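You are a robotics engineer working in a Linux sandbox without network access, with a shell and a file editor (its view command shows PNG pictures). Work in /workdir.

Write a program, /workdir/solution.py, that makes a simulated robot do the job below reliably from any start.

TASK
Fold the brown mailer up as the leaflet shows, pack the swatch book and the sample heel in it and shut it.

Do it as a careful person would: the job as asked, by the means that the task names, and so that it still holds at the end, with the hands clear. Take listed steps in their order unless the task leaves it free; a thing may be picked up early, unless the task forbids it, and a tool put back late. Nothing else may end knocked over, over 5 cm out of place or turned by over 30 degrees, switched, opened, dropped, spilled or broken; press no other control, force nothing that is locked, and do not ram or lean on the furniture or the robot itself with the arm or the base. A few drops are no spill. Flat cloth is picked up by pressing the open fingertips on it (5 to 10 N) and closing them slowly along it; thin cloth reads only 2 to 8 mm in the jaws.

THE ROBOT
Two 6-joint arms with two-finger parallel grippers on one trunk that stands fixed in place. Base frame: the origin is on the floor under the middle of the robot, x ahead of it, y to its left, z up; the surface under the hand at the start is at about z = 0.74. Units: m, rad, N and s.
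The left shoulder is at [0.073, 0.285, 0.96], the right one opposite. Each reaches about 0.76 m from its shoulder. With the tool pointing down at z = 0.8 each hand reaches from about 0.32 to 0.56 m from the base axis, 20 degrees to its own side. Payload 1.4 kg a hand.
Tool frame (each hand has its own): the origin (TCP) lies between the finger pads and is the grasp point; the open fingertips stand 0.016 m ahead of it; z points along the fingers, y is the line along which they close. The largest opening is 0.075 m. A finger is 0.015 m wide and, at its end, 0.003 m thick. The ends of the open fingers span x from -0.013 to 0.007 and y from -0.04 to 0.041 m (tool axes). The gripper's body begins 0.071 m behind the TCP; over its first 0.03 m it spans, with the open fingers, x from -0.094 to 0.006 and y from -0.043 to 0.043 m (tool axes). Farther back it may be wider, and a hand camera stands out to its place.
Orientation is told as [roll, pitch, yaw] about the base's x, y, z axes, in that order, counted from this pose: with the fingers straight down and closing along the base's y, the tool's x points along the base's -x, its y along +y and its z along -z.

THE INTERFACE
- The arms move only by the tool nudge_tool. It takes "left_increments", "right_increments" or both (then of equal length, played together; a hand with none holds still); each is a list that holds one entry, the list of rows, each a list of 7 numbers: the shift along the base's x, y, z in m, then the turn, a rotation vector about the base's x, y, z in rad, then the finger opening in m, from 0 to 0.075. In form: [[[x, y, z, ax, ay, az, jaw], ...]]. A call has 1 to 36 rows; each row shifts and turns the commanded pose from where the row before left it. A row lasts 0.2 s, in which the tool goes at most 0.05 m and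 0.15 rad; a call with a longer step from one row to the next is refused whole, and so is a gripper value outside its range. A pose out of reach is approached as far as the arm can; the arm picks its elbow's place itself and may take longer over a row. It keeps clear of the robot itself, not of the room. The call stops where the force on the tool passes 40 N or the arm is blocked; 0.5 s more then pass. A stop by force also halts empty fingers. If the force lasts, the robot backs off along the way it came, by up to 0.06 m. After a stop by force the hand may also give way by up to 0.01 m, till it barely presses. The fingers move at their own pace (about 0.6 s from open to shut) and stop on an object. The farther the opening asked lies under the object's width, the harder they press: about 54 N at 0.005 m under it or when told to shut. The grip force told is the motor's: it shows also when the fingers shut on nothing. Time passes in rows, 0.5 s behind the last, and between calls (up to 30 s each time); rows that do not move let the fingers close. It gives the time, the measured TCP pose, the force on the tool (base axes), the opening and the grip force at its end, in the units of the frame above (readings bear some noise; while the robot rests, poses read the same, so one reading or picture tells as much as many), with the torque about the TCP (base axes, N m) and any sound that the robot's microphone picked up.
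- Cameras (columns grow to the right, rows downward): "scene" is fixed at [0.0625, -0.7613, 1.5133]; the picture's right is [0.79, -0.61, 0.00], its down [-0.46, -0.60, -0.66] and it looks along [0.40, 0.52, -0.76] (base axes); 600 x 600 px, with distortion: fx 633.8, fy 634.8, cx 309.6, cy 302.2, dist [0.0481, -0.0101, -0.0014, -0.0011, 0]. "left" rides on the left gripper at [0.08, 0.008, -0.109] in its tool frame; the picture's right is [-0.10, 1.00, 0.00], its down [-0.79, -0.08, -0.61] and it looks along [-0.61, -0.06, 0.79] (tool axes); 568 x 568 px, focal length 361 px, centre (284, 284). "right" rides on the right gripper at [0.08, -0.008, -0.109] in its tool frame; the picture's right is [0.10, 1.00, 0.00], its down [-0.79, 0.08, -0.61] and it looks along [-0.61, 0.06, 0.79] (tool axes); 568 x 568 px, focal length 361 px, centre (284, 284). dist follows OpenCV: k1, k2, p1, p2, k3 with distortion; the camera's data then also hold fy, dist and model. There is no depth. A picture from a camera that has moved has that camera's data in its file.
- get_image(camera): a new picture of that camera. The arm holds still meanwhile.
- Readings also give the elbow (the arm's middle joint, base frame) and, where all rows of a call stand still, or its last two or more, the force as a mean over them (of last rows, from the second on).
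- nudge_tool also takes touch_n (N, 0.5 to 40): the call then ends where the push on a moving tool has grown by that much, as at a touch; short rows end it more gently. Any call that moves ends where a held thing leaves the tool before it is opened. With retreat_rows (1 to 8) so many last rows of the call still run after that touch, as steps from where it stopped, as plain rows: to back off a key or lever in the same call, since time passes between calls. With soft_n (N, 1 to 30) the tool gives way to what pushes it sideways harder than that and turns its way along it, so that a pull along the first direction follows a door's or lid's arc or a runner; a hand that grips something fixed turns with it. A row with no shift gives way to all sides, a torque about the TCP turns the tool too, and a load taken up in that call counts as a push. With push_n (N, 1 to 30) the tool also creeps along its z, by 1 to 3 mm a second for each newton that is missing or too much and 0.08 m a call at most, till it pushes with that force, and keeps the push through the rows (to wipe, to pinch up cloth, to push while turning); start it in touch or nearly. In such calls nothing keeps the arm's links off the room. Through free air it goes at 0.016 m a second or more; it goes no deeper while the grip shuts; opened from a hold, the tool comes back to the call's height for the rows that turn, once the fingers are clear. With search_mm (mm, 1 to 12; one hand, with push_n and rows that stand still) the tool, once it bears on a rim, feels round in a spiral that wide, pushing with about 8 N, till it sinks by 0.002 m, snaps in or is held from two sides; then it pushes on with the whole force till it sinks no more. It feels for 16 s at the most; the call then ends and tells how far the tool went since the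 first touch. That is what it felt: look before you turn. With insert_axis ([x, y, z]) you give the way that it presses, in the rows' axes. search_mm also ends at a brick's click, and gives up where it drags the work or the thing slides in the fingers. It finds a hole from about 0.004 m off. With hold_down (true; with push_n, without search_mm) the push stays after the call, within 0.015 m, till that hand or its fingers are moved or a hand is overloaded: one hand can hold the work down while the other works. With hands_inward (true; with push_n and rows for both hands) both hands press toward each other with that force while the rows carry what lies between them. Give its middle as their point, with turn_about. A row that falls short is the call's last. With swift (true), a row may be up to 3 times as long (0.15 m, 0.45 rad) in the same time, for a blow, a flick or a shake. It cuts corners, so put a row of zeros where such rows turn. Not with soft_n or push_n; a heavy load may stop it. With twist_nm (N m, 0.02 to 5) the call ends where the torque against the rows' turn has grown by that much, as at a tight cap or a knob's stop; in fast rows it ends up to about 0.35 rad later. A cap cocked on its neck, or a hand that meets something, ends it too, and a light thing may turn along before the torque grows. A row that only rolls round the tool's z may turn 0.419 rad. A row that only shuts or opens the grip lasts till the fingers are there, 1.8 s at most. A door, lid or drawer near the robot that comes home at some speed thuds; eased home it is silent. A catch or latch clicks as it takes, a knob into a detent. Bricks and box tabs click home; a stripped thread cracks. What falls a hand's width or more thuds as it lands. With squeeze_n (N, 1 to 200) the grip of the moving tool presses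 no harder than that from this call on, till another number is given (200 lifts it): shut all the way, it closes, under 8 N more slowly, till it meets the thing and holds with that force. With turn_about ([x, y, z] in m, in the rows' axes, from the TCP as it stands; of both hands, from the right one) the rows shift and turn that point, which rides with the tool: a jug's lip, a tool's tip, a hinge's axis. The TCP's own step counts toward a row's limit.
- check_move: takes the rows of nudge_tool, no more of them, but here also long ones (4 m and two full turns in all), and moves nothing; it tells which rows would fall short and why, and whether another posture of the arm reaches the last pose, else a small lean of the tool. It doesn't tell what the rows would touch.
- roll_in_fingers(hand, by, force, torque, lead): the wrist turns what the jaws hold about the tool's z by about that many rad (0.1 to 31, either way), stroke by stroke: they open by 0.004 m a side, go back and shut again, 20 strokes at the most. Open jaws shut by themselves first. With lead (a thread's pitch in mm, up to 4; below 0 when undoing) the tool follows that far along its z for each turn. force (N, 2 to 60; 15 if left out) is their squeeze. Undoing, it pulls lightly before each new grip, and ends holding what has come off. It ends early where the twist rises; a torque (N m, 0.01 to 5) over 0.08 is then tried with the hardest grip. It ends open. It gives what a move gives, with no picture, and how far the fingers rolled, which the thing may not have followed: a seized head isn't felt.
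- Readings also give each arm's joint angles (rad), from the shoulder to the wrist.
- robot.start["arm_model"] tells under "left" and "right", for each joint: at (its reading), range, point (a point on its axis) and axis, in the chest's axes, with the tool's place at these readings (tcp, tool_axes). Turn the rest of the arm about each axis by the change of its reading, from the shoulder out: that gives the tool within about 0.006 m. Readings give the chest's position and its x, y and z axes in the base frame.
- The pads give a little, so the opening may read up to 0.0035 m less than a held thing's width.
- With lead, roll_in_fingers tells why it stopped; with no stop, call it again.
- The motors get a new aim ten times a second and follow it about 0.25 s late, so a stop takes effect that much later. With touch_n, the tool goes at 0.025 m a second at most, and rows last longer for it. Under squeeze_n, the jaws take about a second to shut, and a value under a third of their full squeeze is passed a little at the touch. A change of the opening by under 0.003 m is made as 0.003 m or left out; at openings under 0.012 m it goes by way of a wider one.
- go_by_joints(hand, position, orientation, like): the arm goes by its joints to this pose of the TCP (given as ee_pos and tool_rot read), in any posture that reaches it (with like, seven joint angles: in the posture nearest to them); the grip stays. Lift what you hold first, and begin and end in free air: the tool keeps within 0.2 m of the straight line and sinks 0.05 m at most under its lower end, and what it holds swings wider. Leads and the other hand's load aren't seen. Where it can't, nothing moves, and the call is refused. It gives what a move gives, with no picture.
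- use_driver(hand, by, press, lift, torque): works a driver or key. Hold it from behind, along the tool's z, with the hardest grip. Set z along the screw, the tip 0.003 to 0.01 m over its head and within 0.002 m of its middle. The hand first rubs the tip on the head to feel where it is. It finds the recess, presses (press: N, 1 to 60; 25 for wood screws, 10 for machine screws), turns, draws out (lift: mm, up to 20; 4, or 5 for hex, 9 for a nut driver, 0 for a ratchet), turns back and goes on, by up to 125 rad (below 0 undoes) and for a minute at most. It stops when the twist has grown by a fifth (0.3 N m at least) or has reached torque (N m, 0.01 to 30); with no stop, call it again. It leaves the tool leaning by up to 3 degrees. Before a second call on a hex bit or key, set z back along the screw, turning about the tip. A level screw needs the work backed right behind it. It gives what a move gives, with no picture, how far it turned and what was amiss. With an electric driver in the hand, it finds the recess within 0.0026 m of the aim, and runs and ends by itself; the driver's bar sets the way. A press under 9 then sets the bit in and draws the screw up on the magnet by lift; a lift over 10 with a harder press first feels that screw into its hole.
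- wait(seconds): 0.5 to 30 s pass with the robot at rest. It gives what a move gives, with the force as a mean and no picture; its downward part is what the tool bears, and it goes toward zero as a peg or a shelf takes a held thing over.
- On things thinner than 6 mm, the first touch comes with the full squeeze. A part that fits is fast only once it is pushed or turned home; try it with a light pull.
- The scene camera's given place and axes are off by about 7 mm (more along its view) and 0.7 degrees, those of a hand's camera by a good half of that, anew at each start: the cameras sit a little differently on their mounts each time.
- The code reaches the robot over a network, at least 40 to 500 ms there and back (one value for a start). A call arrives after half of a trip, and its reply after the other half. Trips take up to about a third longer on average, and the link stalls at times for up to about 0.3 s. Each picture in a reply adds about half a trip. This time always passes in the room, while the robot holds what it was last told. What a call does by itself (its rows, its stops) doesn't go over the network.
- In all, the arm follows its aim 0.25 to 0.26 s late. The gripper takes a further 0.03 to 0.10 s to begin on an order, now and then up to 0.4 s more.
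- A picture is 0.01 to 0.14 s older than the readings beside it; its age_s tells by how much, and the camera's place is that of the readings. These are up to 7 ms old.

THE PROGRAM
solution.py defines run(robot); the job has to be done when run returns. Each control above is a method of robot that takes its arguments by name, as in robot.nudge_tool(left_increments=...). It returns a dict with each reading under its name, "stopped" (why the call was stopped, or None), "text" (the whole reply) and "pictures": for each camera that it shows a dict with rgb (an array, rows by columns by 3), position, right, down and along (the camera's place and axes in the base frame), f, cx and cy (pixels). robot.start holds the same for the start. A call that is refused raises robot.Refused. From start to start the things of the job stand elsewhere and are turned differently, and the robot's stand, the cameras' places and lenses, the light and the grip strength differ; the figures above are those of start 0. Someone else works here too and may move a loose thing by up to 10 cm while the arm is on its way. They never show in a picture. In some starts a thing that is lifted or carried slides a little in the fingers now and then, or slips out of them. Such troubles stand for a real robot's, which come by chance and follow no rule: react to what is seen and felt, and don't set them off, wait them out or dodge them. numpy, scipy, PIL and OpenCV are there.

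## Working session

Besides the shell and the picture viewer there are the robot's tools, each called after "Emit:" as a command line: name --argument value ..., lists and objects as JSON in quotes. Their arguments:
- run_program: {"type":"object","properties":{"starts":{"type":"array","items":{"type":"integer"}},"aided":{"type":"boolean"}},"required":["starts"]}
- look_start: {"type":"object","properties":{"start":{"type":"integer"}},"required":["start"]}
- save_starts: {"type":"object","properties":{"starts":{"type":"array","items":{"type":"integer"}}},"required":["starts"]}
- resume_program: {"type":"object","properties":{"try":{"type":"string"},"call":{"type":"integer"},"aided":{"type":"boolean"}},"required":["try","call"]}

Start 0 reads:
clock: 0.0
left_ee_pos: [0.2746, -0.0008, 0.953]
left_tool_rot: [-0.009, -0.009, -0.004]
left_force: [0.4, 1.0, -0.1]
left_wrist_torque: [0.02, -0.02, -0.01]
left_finger_gap: 0.0749
left_finger_force: 0.1
left_joint angles: [0.862, 0.48, 0.0, 1.333, 1.316, 1.573, 0.859]
left_elbow: [0.1521, 0.1919, 1.1941]
right_ee_pos: [0.3237, -0.2926, 1.0133]
right_tool_rot: [0.004, 0.0, 0.0]
right_force: [0.1, -0.1, 1.8]
right_wrist_torque: [0.02, 0.02, -0.04]
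right_finger_gap: 0.0749
right_finger_force: 0.0
right_joint angles: [0.023, 0.141, 0.0, 1.541, 1.459, 1.567, 0.023]
right_elbow: [0.1169, -0.2989, 1.221]
chest position: [-0.0001, -0.0001, 0.96]
chest axes: [[1.0, 0.0, 0.0], [0.0, 1.0, 0.0], [0.0, 0.0, 1.0]]
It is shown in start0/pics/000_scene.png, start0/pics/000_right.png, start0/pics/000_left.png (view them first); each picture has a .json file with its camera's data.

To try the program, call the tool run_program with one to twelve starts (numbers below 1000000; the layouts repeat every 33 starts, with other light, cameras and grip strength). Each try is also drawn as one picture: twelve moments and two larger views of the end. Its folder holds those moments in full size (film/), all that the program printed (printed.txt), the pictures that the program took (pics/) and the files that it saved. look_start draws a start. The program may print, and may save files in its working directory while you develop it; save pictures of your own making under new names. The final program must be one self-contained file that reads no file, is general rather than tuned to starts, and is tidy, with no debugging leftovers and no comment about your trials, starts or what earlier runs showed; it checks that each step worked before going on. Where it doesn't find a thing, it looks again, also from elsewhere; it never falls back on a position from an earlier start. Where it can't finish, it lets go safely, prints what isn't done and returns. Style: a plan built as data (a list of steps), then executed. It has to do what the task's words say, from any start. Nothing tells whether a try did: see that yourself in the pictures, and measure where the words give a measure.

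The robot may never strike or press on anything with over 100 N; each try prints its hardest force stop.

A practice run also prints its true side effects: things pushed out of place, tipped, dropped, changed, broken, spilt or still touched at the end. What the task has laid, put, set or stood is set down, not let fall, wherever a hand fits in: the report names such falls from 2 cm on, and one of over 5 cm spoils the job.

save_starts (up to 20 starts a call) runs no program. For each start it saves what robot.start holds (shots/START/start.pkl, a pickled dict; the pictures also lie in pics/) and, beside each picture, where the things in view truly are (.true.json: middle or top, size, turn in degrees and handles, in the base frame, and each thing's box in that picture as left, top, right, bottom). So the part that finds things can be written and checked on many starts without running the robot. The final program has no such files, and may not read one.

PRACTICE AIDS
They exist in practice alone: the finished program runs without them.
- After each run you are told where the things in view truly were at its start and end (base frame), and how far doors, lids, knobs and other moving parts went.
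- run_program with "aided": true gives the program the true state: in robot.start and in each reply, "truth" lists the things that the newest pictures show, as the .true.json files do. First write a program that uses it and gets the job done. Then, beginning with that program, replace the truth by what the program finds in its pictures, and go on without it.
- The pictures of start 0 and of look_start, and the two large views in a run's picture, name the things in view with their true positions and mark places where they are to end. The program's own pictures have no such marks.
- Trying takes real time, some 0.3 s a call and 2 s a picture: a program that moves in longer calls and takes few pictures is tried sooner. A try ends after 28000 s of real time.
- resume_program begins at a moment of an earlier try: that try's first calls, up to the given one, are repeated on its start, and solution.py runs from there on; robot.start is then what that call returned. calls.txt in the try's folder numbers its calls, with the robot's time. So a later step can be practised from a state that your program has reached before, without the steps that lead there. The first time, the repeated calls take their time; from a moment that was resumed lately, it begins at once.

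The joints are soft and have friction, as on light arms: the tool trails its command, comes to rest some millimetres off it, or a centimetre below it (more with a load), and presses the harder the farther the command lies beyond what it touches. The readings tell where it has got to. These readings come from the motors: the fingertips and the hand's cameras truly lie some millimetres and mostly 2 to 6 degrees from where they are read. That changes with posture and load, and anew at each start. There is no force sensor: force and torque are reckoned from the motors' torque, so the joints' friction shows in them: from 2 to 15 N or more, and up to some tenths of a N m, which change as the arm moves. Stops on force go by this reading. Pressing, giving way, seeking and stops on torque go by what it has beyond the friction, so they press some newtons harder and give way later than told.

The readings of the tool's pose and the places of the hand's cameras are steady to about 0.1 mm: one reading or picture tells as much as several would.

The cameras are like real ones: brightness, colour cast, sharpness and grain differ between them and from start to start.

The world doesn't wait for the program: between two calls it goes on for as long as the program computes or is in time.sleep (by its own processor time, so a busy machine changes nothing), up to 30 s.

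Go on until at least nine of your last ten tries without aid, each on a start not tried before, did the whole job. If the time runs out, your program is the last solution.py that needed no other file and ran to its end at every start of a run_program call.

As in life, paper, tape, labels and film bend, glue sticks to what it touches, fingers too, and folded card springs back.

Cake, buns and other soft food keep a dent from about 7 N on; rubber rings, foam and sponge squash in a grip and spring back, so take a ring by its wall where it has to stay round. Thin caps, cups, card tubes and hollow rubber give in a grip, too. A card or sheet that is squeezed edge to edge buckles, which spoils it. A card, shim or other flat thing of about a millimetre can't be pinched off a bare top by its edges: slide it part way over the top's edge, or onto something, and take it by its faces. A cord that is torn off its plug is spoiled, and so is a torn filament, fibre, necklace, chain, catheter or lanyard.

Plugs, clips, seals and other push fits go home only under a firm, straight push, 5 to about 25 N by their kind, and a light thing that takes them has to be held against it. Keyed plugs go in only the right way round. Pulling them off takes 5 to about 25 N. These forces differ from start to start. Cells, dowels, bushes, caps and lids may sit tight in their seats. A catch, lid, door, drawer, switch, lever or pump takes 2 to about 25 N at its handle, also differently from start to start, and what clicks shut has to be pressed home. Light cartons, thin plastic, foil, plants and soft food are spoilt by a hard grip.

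```bash
cd /workdir; ls -laR . | head -50; cat start0/pics/*.json; nproc; free -g
```

```text
.:
total 16
drwxr-xr-x  4 agent agent 4096 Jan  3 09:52 .
drwxr-xr-x 22 root  root  4096 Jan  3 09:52 ..
drwxr-xr-x  2 agent agent 4096 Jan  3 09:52 pics
drwxr-xr-x  3 agent agent 4096 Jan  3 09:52 start0

./pics:
total 8
drwxr-xr-x 2 agent agent 4096 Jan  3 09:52 .
drwxr-xr-x 4 agent agent 4096 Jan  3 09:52 ..

./start0:
total 12
drwxr-xr-x 3 agent agent 4096 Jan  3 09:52 .
drwxr-xr-x 4 agent agent 4096 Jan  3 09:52 ..
drwxr-xr-x 2 agent agent 4096 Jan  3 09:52 pics

./start0/pics:
total 1456
drwxr-xr-x 2 agent agent   4096 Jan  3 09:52 .
drwxr-xr-x 3 agent agent   4096 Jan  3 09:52 ..
-rw-r--r-- 1 agent agent    198 Jan  1  1970 000_left.json
-rw-r--r-- 1 agent agent 425828 Jan  1  1970 000_left.png
-rw-r--r-- 1 agent agent    195 Jan  1  1970 000_right.json
-rw-r--r-- 1 agent agent 441494 Jan  1  1970 000_right.png
-rw-r--r-- 1 agent agent    278 Jan  1  1970 000_scene.json
-rw-r--r-- 1 agent agent 601992 Jan  1  1970 000_scene.png
{"position": [0.1936, 0.0089, 1.0608], "right": [0.0993, 0.995, -0.0089], "down": [0.7805, -0.0723, 0.621], "along": [0.6172, -0.0686, -0.7838], "f": 361.1, "cx": 284.0, "cy": 284.0, "age_s": 0.034}{"position": [0.243, -0.3007, 1.1229], "right": [-0.0983, 0.9952, 0.0019], "down": [0.7863, 0.0765, 0.613], "along": [0.6099, 0.0618, -0.79], "f": 361.1, "cx": 284.0, "cy": 284.0, "age_s": 0.049}{"position": [0.0625, -0.7613, 1.5133], "right": [0.7904, -0.6126, 0.0], "down": [-0.4627, -0.5969, -0.6554], "along": [0.4015, 0.518, -0.7553], "f": 633.8, "cx": 309.6, "cy": 302.2, "fy": 634.8, "dist": [0.0481, -0.0101, -0.0014, -0.0011, 0], "model": "radial", "age_s": 0.088}2
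               total        used        free      shared  buff/cache   available
Mem:               3           0           3           0           0           3
Swap:              0           0           0
```

View /workdir/start0/pics/000_scene.png

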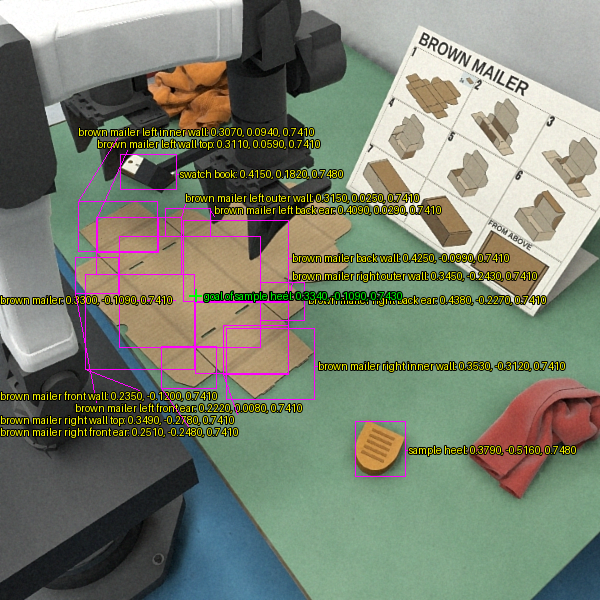

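View /workdir/start0/pics/000_right.png

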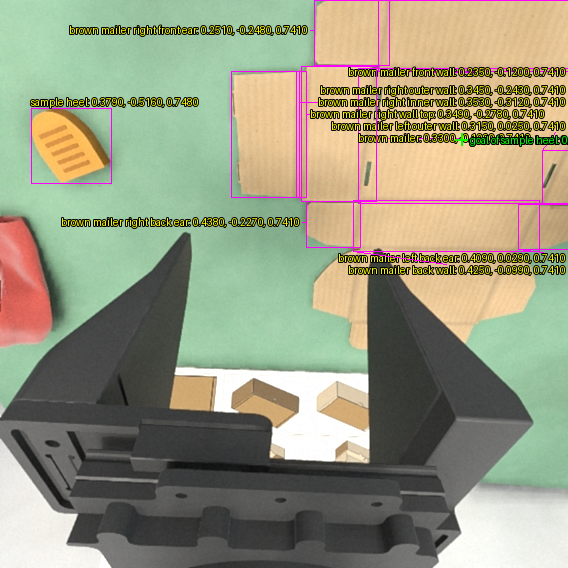

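View /workdir/start0/pics/000_left.png

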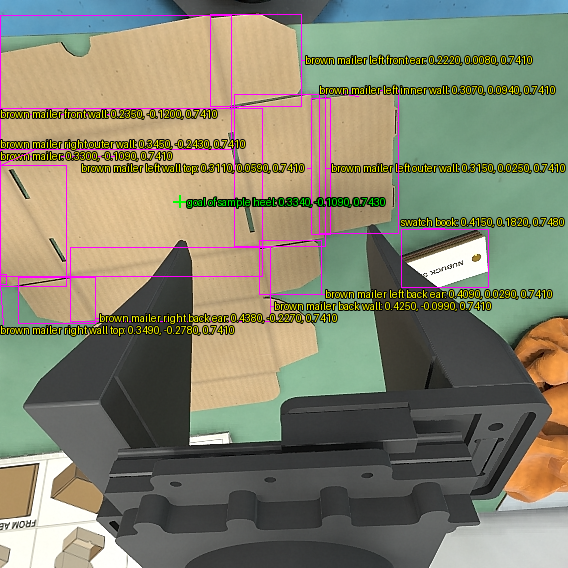

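Emit:
save_starts --starts '[0,1,2,3,4,5,6,7,8,9,10,11,12,13,14,15,16,17,18,19]'

```text
shots/0: start.pkl, pics/000_scene.true.json, pics/000_right.true.json, pics/000_left.true.json
shots/1: start.pkl, pics/000_scene.true.json, pics/000_right.true.json, pics/000_left.true.json
shots/2: start.pkl, pics/000_scene.true.json, pics/000_right.true.json, pics/000_left.true.json
shots/3: start.pkl, pics/000_scene.true.json, pics/000_right.true.json, pics/000_left.true.json
shots/4: start.pkl, pics/000_scene.true.json, pics/000_right.true.json, pics/000_left.true.json
shots/5: start.pkl, pics/000_scene.true.json, pics/000_right.true.json, pics/000_left.true.json
shots/6: start.pkl, pics/000_scene.true.json, pics/000_right.true.json, pics/000_left.true.json
shots/7: start.pkl, pics/000_scene.true.json, pics/000_right.true.json, pics/000_left.true.json
shots/8: start.pkl, pics/000_scene.true.json, pics/000_right.true.json, pics/000_left.true.json
shots/9: start.pkl, pics/000_scene.true.json, pics/000_right.true.json, pics/000_left.true.json
shots/10: start.pkl, pics/000_scene.true.json, pics/000_right.true.json, pics/000_left.true.json
shots/11: start.pkl, pics/000_scene.true.json, pics/000_right.true.json, pics/000_left.true.json
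shots/12: start.pkl, pics/000_scene.true.json, pics/000_right.true.json, pics/000_left.true.json
shots/13: start.pkl, pics/000_scene.true.json, pics/000_right.true.json, pics/000_left.true.json
shots/14: start.pkl, pics/000_scene.true.json, pics/000_right.true.json, pics/000_left.true.json
shots/15: start.pkl, pics/000_scene.true.json, pics/000_right.true.json, pics/000_left.true.json
shots/16: start.pkl, pics/000_scene.true.json, pics/000_right.true.json, pics/000_left.true.json
shots/17: start.pkl, pics/000_scene.true.json, pics/000_right.true.json, pics/000_left.true.json
shots/18: start.pkl, pics/000_scene.true.json, pics/000_right.true.json, pics/000_left.true.json
shots/19: start.pkl, pics/000_scene.true.json, pics/000_right.true.json, pics/000_left.true.json
```

```bash
cd /workdir; ls -R shots/0; cat shots/0/pics/000_scene.true.json; echo; python3 -c "
import pickle
s=pickle.load(open('shots/0/start.pkl','rb'))
for k,v in s.items():
    if k=='pictures':
        for c,p in v.items(): print(c,{a:(b if a!='rgb' else b.shape) for a,b in p.items()})
    else: print(k,':',v)
"; python3 -V; pip list 2>/dev/null
```

```text
shots/0:
pics
start.pkl

shots/0/pics:
000_left.json
000_left.png
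000_left.true.json
000_right.json
000_right.png
000_right.true.json
000_scene.json
000_scene.png
000_scene.true.json
{"time_s": 0.0, "things": [{"name": "brown mailer", "centre": [0.33, -0.109, 0.741], "size": [0.206, 0.128, 0.003], "yaw": -84.0, "tilt": 0, "foot_top_z": [0.74, 0.743], "box": [119, 236, 260, 347]}, {"name": "swatch book", "centre": [0.415, 0.182, 0.748], "size": [0.1, 0.044, 0.017], "yaw": -70.0, "tilt": 0, "foot_top_z": [0.74, 0.757], "box": [120, 154, 176, 189]}, {"name": "brown mailer inside", "top": [0.334, -0.109, 0.743], "size": [0.162, 0.101], "yaw": -84.0}, {"name": "sample heel", "centre": [0.379, -0.516, 0.748], "size": [0.064, 0.056, 0.017], "yaw": 25.0, "tilt": 0, "foot_top_z": [0.74, 0.757], "box": [355, 421, 405, 476]}, {"name": "brown mailer left outer wall", "centre": [0.315, 0.025, 0.741], "moves": "turns", "axis": [0.99, 0.11, 0.0], "pivot": [0.318, -0.007, 0.741], "now": 0.0, "shut_open": [90.0, 0.0], "box": [96, 217, 181, 274]}, {"name": "brown mailer left wall top", "centre": [0.311, 0.059, 0.741], "moves": "turns", "axis": [0.99, 0.11, 0.0], "pivot": [0.311, 0.056, 0.741], "now": 0.0, "shut_open": [90.0, 0.0], "box": [97, 217, 158, 252]}, {"name": "brown mailer left front ear", "centre": [0.222, 0.008, 0.741], "handles": [[0.223, 0.032, 0.741]], "moves": "turns", "axis": [0.99, 0.11, 0.0], "pivot": [0.223, -0.021, 0.741], "now": -0.0, "shut_open": [90.0, 0.0], "box": [75, 257, 118, 293]}, {"name": "brown mailer left inner wall", "centre": [0.307, 0.094, 0.741], "handles": [[0.305, 0.117, 0.741]], "moves": "turns", "axis": [0.99, 0.11, 0.0], "pivot": [0.311, 0.063, 0.741], "now": 0.0, "shut_open": [90.0, 0.0], "box": [78, 201, 157, 251]}, {"name": "brown mailer left back ear", "centre": [0.409, 0.029, 0.741], "handles": [[0.403, 0.052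, 0.741]], "moves": "turns", "axis": [0.99, 0.11, 0.0], "pivot": [0.414, 0.001, 0.741], "now": 0.0, "shut_open": [90.0, 0.0], "box": [165, 208, 210, 236]}, {"name": "brown mailer front wall", "centre": [0.235, -0.12, 0.741], "moves": "turns", "axis": [-0.11, 0.99, 0.0], "pivot": [0.266, -0.116, 0.741], "now": 0.0, "shut_open": [90.0, 0.0], "box": [85, 274, 194, 369]}, {"name": "brown mailer right wall top", "centre": [0.349, -0.278, 0.741], "moves": "turns", "axis": [-0.99, -0.11, 0.0], "pivot": [0.348, -0.275, 0.741], "now": 0.0, "shut_open": [90.0, 0.0], "box": [223, 325, 288, 374]}, {"name": "brown mailer right inner wall", "centre": [0.353, -0.312, 0.741], "handles": [[0.355, -0.335, 0.741]], "moves": "turns", "axis": [-0.99, -0.11, 0.0], "pivot": [0.349, -0.281, 0.741], "now": 0.0, "shut_open": [90.0, 0.0], "box": [226, 328, 314, 399]}, {"name": "brown mailer back wall", "centre": [0.425, -0.099, 0.741], "moves": "turns", "axis": [0.11, -0.99, 0.0], "pivot": [0.394, -0.102, 0.741], "now": -0.0, "shut_open": [90.0, 0.0], "box": [183, 220, 288, 301]}, {"name": "brown mailer right outer wall", "centre": [0.345, -0.243, 0.741], "moves": "turns", "axis": [-0.99, -0.11, 0.0], "pivot": [0.341, -0.212, 0.741], "now": 0.0, "shut_open": [90.0, 0.0], "box": [195, 302, 288, 373]}, {"name": "brown mailer right front ear", "centre": [0.251, -0.248, 0.741], "handles": [[0.257, -0.27, 0.741]], "moves": "turns", "axis": [-0.99, -0.11, 0.0], "pivot": [0.245, -0.219, 0.741], "now": -0.0, "shut_open": [90.0, 0.0], "box": [161, 346, 216, 388]}, {"name": "brown mailer right back ear", "centre": [0.438, -0.227, 0.741], "handles": [[0.437, -0.25, 0.741]], "moves": "turns", "axis": [-0.99, -0.11, 0.0], "pivot": [0.437, -0.198, 0.741], "now": 0.0, "shut_open": [90.0, 0.0], "box": [260, 282,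 304, 320]}]}
stopped : None
text : clock: 0.0
left_ee_pos: [0.2746, -0.0008, 0.953]
left_tool_rot: [-0.009, -0.009, -0.004]
left_force: [0.4, 1.0, -0.1]
left_wrist_torque: [0.02, -0.02, -0.01]
left_finger_gap: 0.0749
left_finger_force: 0.1
left_joint angles: [0.862, 0.48, 0.0, 1.333, 1.316, 1.573, 0.859]
left_elbow: [0.1521, 0.1919, 1.1941]
right_ee_pos: [0.3237, -0.2926, 1.0133]
right_tool_rot: [0.004, 0.0, 0.0]
right_force: [0.1, -0.1, 1.8]
right_wrist_torque: [0.02, 0.02, -0.04]
right_finger_gap: 0.0749
right_finger_force: 0.0
right_joint angles: [0.023, 0.141, 0.0, 1.541, 1.459, 1.567, 0.023]
right_elbow: [0.1169, -0.2989, 1.221]
chest position: [-0.0001, -0.0001, 0.96]
chest axes: [[1.0, 0.0, 0.0], [0.0, 1.0, 0.0], [0.0, 0.0, 1.0]]
clock : 0.0
left_ee_pos : [0.2746, -0.0008, 0.953]
left_tool_rot : [-0.009, -0.009, -0.004]
left_force : [0.4, 1.0, -0.1]
left_wrist_torque : [0.02, -0.02, -0.01]
left_finger_gap : 0.0749
left_finger_force : 0.1
left_joint angles : [0.862, 0.48, 0.0, 1.333, 1.316, 1.573, 0.859]
left_elbow : [0.1521, 0.1919, 1.1941]
right_ee_pos : [0.3237, -0.2926, 1.0133]
right_tool_rot : [0.004, 0.0, 0.0]
right_force : [0.1, -0.1, 1.8]
right_wrist_torque : [0.02, 0.02, -0.04]
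right_finger_gap : 0.0749
right_finger_force : 0.0
right_joint angles : [0.023, 0.141, 0.0, 1.541, 1.459, 1.567, 0.023]
right_elbow : [0.1169, -0.2989, 1.221]
chest position : [-0.0001, -0.0001, 0.96]
chest axes : [[1.0, 0.0, 0.0], [0.0, 1.0, 0.0], [0.0, 0.0, 1.0]]
scene {'position': array([ 0.0625, -0.7613,  1.5133]), 'right': array([ 0.7904, -0.6126,  0.    ]), 'down': array([-0.4627, -0.5969, -0.6554]), 'along': array([ 0.4015,  0.518 , -0.7553]), 'f': 633.8, 'cx': 309.6, 'cy': 302.2, 'fy': 634.8, 'dist': array([ 0.0481, -0.0101, -0.0014, -0.0011,  0.    ]), 'model': 'radial', 'age_s': 0.088, 'rgb': (600, 600, 3)}
right {'position': array([ 0.243 , -0.3007,  1.1229]), 'right': array([-0.0983,  0.9952,  0.0019]), 'down': array([0.7863, 0.0765, 0.613 ]), 'along': array([ 0.6099,  0.0618, -0.79  ]), 'f': 361.1, 'cx': 284.0, 'cy': 284.0, 'age_s': 0.049, 'rgb': (568, 568, 3)}
left {'position': array([0.1936, 0.0089, 1.0608]), 'right': array([ 0.0993,  0.995 , -0.0089]), 'down': array([ 0.7805, -0.0723,  0.621 ]), 'along': array([ 0.6172, -0.0686, -0.7838]), 'f': 361.1, 'cx': 284.0, 'cy': 284.0, 'age_s': 0.034, 'rgb': (568, 568, 3)}
arm_model : {'left': {'at': [0.86202, 0.47944, 0.0, 1.33413, 1.3158, 1.57289, 0.85888], 'range': [[-2.58309, 3.01942], [-1.53589, 2.05949], [0.0, 0.0], [0.03491, 3.05433], [-1.53589, 1.53589], [0.03491, 3.10669], [-2.05949, 2.05949]], 'point': [[0.06, 0.3, -0.0409], [0.073, 0.2848, 0.0], [0.073, 0.2848, 0.0], [0.1523, 0.1924, 0.2342], [0.3164, 0.0009, 0.2336], [0.3427, -0.0298, 0.1601], [0.3174, -0.0001, 0.1243]], 'axis': [[0.0, 0.0, -1.0], [0.7592, 0.6509, 0.0], [0.0, 0.0, 0.0], [0.7592, 0.6509, 0.0], [0.7592, 0.6509, 0.0], [0.6508, -0.7591, 0.0123], [-0.0095, 0.008, 0.9999]], 'slides': [False, False, False, False, False, False, False], 'tcp':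 [0.2746, -0.001, -0.0071], 'tool_axes': [[-1.0, 0.0031, -0.0096], [0.0032, 1.0, -0.008], [0.0095, -0.008, -0.9999]]}, 'right': {'at': [0.02217, 0.14207, 0.0, 1.54078, 1.4584, 1.56713, 0.02269], 'range': [[-2.58309, 3.01942], [-1.53589, 2.05949], [0.0, 0.0], [0.03491, 3.05433], [-1.53589, 1.53589], [0.03491, 3.10669], [-2.05949, 2.05949]], 'point': [[0.06, -0.3, -0.0409], [0.08, -0.2995, 0.0], [0.08, -0.2995, 0.0], [0.1174, -0.2987, 0.2613], [0.3675, -0.2931, 0.2936], [0.407, -0.2923, 0.2196], [0.3675, -0.293, 0.1843]], 'axis': [[0.0, 0.0, 1.0], [-0.0222, 0.9998, 0.0], [0.0, 0.0, 0.0], [-0.0222, 0.9998, 0.0], [-0.0222, 0.9998, 0.0], [-0.9998, -0.0222, -0.0003], [0.0002, 0.0038, -1.0]], 'slides': [False, False, False, False, False, False, False], 'tcp': [0.3235, -0.2925, 0.0532], 'tool_axes': [[-1.0, 0.0006, -0.0002], [0.0006, 1.0, 0.0038], [0.0002, 0.0038, -1.0]]}}
Python 3.13.15
```

Emit:
save_starts --starts '[20,21,22,23,24,25,26,27,28,29,30,31,32]'

```text
shots/20: start.pkl, pics/000_scene.true.json, pics/000_right.true.json, pics/000_left.true.json
shots/21: start.pkl, pics/000_scene.true.json, pics/000_right.true.json, pics/000_left.true.json
shots/22: start.pkl, pics/000_scene.true.json, pics/000_right.true.json, pics/000_left.true.json
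shots/23: start.pkl, pics/000_scene.true.json, pics/000_right.true.json, pics/000_left.true.json
shots/24: start.pkl, pics/000_scene.true.json, pics/000_right.true.json, pics/000_left.true.json
shots/25: start.pkl, pics/000_scene.true.json, pics/000_right.true.json, pics/000_left.true.json
shots/26: start.pkl, pics/000_scene.true.json, pics/000_right.true.json, pics/000_left.true.json
shots/27: start.pkl, pics/000_scene.true.json, pics/000_right.true.json, pics/000_left.true.json
shots/28: start.pkl, pics/000_scene.true.json, pics/000_right.true.json, pics/000_left.true.json
shots/29: start.pkl, pics/000_scene.true.json, pics/000_right.true.json, pics/000_left.true.json
shots/30: start.pkl, pics/000_scene.true.json, pics/000_right.true.json, pics/000_left.true.json
shots/31: start.pkl, pics/000_scene.true.json, pics/000_right.true.json, pics/000_left.true.json
shots/32: start.pkl, pics/000_scene.true.json, pics/000_right.true.json, pics/000_left.true.json
```

```bash
cd /workdir; python3 -c "
import json,glob,pickle
for s in range(33):
    T={}
    for c in ['scene','left','right']:
        for t in json.load(open(f'shots/{s}/pics/000_{c}.true.json'))['things']: T[t['name']]=t
    st=pickle.load(open(f'shots/{s}/start.pkl','rb'))
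    m=T['brown mailer']; b=T.get('swatch book'); h=T.get('sample heel')
    f=lambda t: (t['centre'],t['size'],t['yaw']) if t else None
    print(s,f(m),f(b),f(h),len(T), st['pictures']['scene']['position'])
print(sorted(T))
"
python3 -c "
from PIL import Image
W=Image.new('RGB',(6*400,3*400))
for k in range(2):
  for i in range(18):
    s=k*18+i
    if s<33: W.paste(Image.open(f'/workdir/shots/{s}/pics/000_scene.png').resize((400,400)),((i%6)*400,(i//6)*400))
  W.save(f'/workdir/pics/all{k}.png')
"; python3 -c "import cv2,scipy,numpy;print(cv2.__version__,scipy.__version__,numpy.__version__)"; python3 -c "import matplotlib"; python3 -c "import mujoco"
```

```text
0 ([0.33, -0.109, 0.741], [0.206, 0.128, 0.003], -84.0) ([0.415, 0.182, 0.748], [0.1, 0.044, 0.017], -70.0) ([0.379, -0.516, 0.748], [0.064, 0.056, 0.017], 25.0) 16 [ 0.0625 -0.7613  1.5133]
1 ([0.374, -0.162, 0.741], [0.206, 0.128, 0.003], -80.0) ([0.37, 0.207, 0.748], [0.1, 0.044, 0.017], 177.0) ([0.433, -0.519, 0.748], [0.064, 0.056, 0.017], -16.0) 16 [-0.1356 -1.4606  1.7358]
2 ([0.347, -0.077, 0.741], [0.206, 0.128, 0.003], -68.0) ([0.409, 0.19, 0.748], [0.1, 0.044, 0.017], -15.0) ([0.323, -0.499, 0.748], [0.064, 0.056, 0.017], 23.0) 16 [ 0.164  -0.7568  1.6294]
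3 ([0.474, -0.089, 0.741], [0.206, 0.128, 0.003], -140.0) ([0.393, 0.251, 0.748], [0.1, 0.044, 0.017], 42.0) ([0.45, -0.433, 0.748], [0.064, 0.056, 0.017], -14.0) 16 [0.2233 0.8978 1.6685]
4 ([0.454, -0.177, 0.741], [0.206, 0.128, 0.003], -54.0) ([0.528, 0.163, 0.748], [0.1, 0.044, 0.017], 100.0) ([0.469, -0.51, 0.748], [0.064, 0.056, 0.017], -14.0) 7 [ 0.3155 -0.6481  1.7138]
5 ([0.395, -0.087, 0.741], [0.206, 0.128, 0.003], -88.0) ([0.324, 0.266, 0.748], [0.1, 0.044, 0.017], 124.0) ([0.369, -0.461, 0.748], [0.064, 0.056, 0.017], 30.0) 16 [0.2161 0.7013 1.4816]
6 ([0.482, -0.099, 0.741], [0.206, 0.128, 0.003], -117.0) ([0.365, 0.239, 0.748], [0.1, 0.044, 0.017], 158.0) ([0.418, -0.46, 0.748], [0.064, 0.056, 0.017], -4.0) 16 [0.394  0.5346 1.6594]
7 ([0.437, -0.184, 0.741], [0.206, 0.128, 0.003], -98.0) ([0.385, 0.15, 0.748], [0.1, 0.044, 0.017], 1.0) ([0.412, -0.53, 0.748], [0.064, 0.056, 0.017], -20.0) 16 [0.5344 0.6396 1.3956]
8 ([0.318, -0.123, 0.741], [0.206, 0.128, 0.003], -89.0) ([0.394, 0.267, 0.748], [0.1, 0.044, 0.017], -61.0) ([0.375, -0.467, 0.748], [0.064, 0.056, 0.017], -10.0) 16 [ 0.1432 -0.7866  1.4218]
9 ([0.409, -0.107, 0.741], [0.206, 0.128, 0.003], -122.0) ([0.386, 0.213, 0.748], [0.1, 0.044, 0.017], -176.0) ([0.424, -0.457, 0.748], [0.064, 0.056, 0.017], -2.0) 16 [0.0549 0.6468 1.8368]
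10 ([0.451, -0.124, 0.741], [0.206, 0.128, 0.003], -53.0) ([0.407, 0.247, 0.748], [0.1, 0.044, 0.017], -86.0) ([0.388, -0.466, 0.748], [0.064, 0.056, 0.017], -10.0) 16 [0.3596 0.6871 1.4129]
11 ([0.355, -0.085, 0.741], [0.206, 0.128, 0.003], -84.0) ([0.464, 0.266, 0.748], [0.1, 0.044, 0.017], -115.0) ([0.395, -0.447, 0.748], [0.064, 0.056, 0.017], -8.0) 16 [-0.1926  0.4159  1.5236]
12 ([0.44, -0.153, 0.741], [0.206, 0.128, 0.003], -116.0) ([0.452, 0.189, 0.748], [0.1, 0.044, 0.017], -80.0) ([0.429, -0.513, 0.748], [0.064, 0.056, 0.017], 5.0) 16 [0.3871 0.5561 1.6421]
13 ([0.369, -0.129, 0.741], [0.206, 0.128, 0.003], -94.0) ([0.388, 0.209, 0.748], [0.1, 0.044, 0.017], -84.0) ([0.416, -0.458, 0.748], [0.064, 0.056, 0.017], -6.0) 16 [ 0.3272 -0.7588  1.5661]
14 ([0.399, 0.0, 0.741], [0.206, 0.128, 0.003], -50.0) ([0.244, 0.287, 0.748], [0.1, 0.044, 0.017], -24.0) ([0.654, -0.276, 0.748], [0.064, 0.056, 0.017], 49.0) 16 [ 0.6199 -0.6653  1.5847]
15 ([0.361, -0.134, 0.741], [0.206, 0.128, 0.003], -91.0) ([0.451, 0.187, 0.748], [0.1, 0.044, 0.017], 122.0) ([0.441, -0.491, 0.748], [0.064, 0.056, 0.017], 27.0) 15 [0.201  0.4729 1.6609]
16 ([0.443, -0.18, 0.741], [0.206, 0.128, 0.003], -91.0) ([0.476, 0.216, 0.748], [0.1, 0.044, 0.017], 109.0) ([0.379, -0.487, 0.748], [0.064, 0.056, 0.017], -2.0) 16 [ 0.426  -0.8096  1.6234]
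17 ([0.339, -0.062, 0.741], [0.206, 0.128, 0.003], -79.0) ([0.428, 0.222, 0.748], [0.1, 0.044, 0.017], -55.0) ([0.391, -0.459, 0.748], [0.064, 0.056, 0.017], -23.0) 16 [ 0.0193 -0.841   1.3562]
18 ([0.321, -0.091, 0.741], [0.206, 0.128, 0.003], -74.0) ([0.328, 0.269, 0.748], [0.1, 0.044, 0.017], -176.0) ([0.285, -0.443, 0.748], [0.064, 0.056, 0.017], -5.0) 16 [ 0.0703 -0.7186  1.5558]
19 ([0.401, -0.176, 0.741], [0.206, 0.128, 0.003], -75.0) ([0.409, 0.17, 0.748], [0.1, 0.044, 0.017], 119.0) ([0.443, -0.542, 0.748], [0.064, 0.056, 0.017], 12.0) 16 [ 0.0312 -1.1939  1.5464]
20 ([0.456, -0.014, 0.741], [0.206, 0.128, 0.003], -166.0) ([0.465, 0.207, 0.748], [0.1, 0.044, 0.017], 3.0) ([0.422, -0.449, 0.748], [0.064, 0.056, 0.017], -11.0) 16 [0.2797 0.3577 1.6518]
21 ([0.474, -0.17, 0.741], [0.206, 0.128, 0.003], -1.0) ([0.416, 0.236, 0.748], [0.1, 0.044, 0.017], 35.0) ([0.412, -0.467, 0.748], [0.064, 0.056, 0.017], -31.0) 16 [ 0.3301 -0.7586  1.6312]
22 ([0.313, -0.087, 0.741], [0.206, 0.128, 0.003], -93.0) ([0.416, 0.223, 0.748], [0.1, 0.044, 0.017], -33.0) ([0.395, -0.458, 0.748], [0.064, 0.056, 0.017], -21.0) 16 [-0.5301 -1.7002  2.033 ]
23 ([0.294, -0.025, 0.741], [0.206, 0.128, 0.003], -78.0) ([0.347, 0.318, 0.748], [0.1, 0.044, 0.017], 147.0) ([0.297, -0.39, 0.748], [0.064, 0.056, 0.017], -9.0) 16 [ 0.3615 -0.8032  1.5086]
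24 ([0.406, -0.052, 0.741], [0.206, 0.128, 0.003], -75.0) ([0.421, 0.248, 0.748], [0.1, 0.044, 0.017], -48.0) ([0.419, -0.439, 0.748], [0.064, 0.056, 0.017], 22.0) 16 [-0.0179  1.0628  2.0108]
25 ([0.437, -0.134, 0.741], [0.206, 0.128, 0.003], -46.0) ([0.361, 0.195, 0.748], [0.1, 0.044, 0.017], -44.0) ([0.364, -0.488, 0.748], [0.064, 0.056, 0.017], 17.0) 16 [0.1978 0.628  1.9352]
26 ([0.405, -0.121, 0.741], [0.206, 0.128, 0.003], -103.0) ([0.377, 0.263, 0.748], [0.1, 0.044, 0.017], -160.0) ([0.409, -0.469, 0.748], [0.064, 0.056, 0.017], -8.0) 16 [0.2417 0.5621 1.5994]
27 ([0.452, -0.101, 0.741], [0.206, 0.128, 0.003], -118.0) ([0.364, 0.273, 0.748], [0.1, 0.044, 0.017], -179.0) ([0.444, -0.441, 0.748], [0.064, 0.056, 0.017], -8.0) 16 [ 0.228  -0.6736  1.6078]
28 ([0.335, -0.163, 0.741], [0.206, 0.128, 0.003], -65.0) ([0.4, 0.186, 0.748], [0.1, 0.044, 0.017], 125.0) ([0.348, -0.503, 0.748], [0.064, 0.056, 0.017], -12.0) 16 [0.3016 0.7071 1.8703]
29 ([0.445, -0.153, 0.741], [0.206, 0.128, 0.003], -99.0) ([0.375, 0.181, 0.748], [0.1, 0.044, 0.017], 44.0) ([0.379, -0.516, 0.748], [0.064, 0.056, 0.017], -6.0) 16 [0.2197 0.9516 1.5599]
30 ([0.359, -0.229, 0.741], [0.206, 0.128, 0.003], -122.0) ([0.412, 0.152, 0.748], [0.1, 0.044, 0.017], 141.0) ([0.351, -0.558, 0.748], [0.064, 0.056, 0.017], 10.0) 16 [0.2804 0.4851 1.4946]
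31 ([0.447, -0.149, 0.741], [0.206, 0.128, 0.003], -121.0) ([0.454, 0.182, 0.748], [0.1, 0.044, 0.017], 172.0) ([0.445, -0.501, 0.748], [0.064, 0.056, 0.017], -12.0) 16 [ 0.4408 -0.6562  1.7274]
32 ([0.375, -0.167, 0.741], [0.206, 0.128, 0.003], -73.0) ([0.433, 0.157, 0.748], [0.1, 0.044, 0.017], -175.0) ([0.411, -0.491, 0.748], [0.064, 0.056, 0.017], -3.0) 16 [0.4298 0.629  1.3513]
['brown mailer', 'brown mailer back wall', 'brown mailer front wall', 'brown mailer inside', 'brown mailer left back ear', 'brown mailer left front ear', 'brown mailer left inner wall', 'brown mailer left lid wing', 'brown mailer left outer wall', 'brown mailer left wall top', 'brown mailer lid', 'brown mailer right front ear', 'brown mailer right inner wall', 'brown mailer right outer wall', 'sample heel', 'swatch book']
4.12.0 1.16.1 2.3.5Traceback (most recent call last):
  File "<string>", line 1, in <module>
    import matplotlib
ModuleNotFoundError: No module named 'matplotlib'
```

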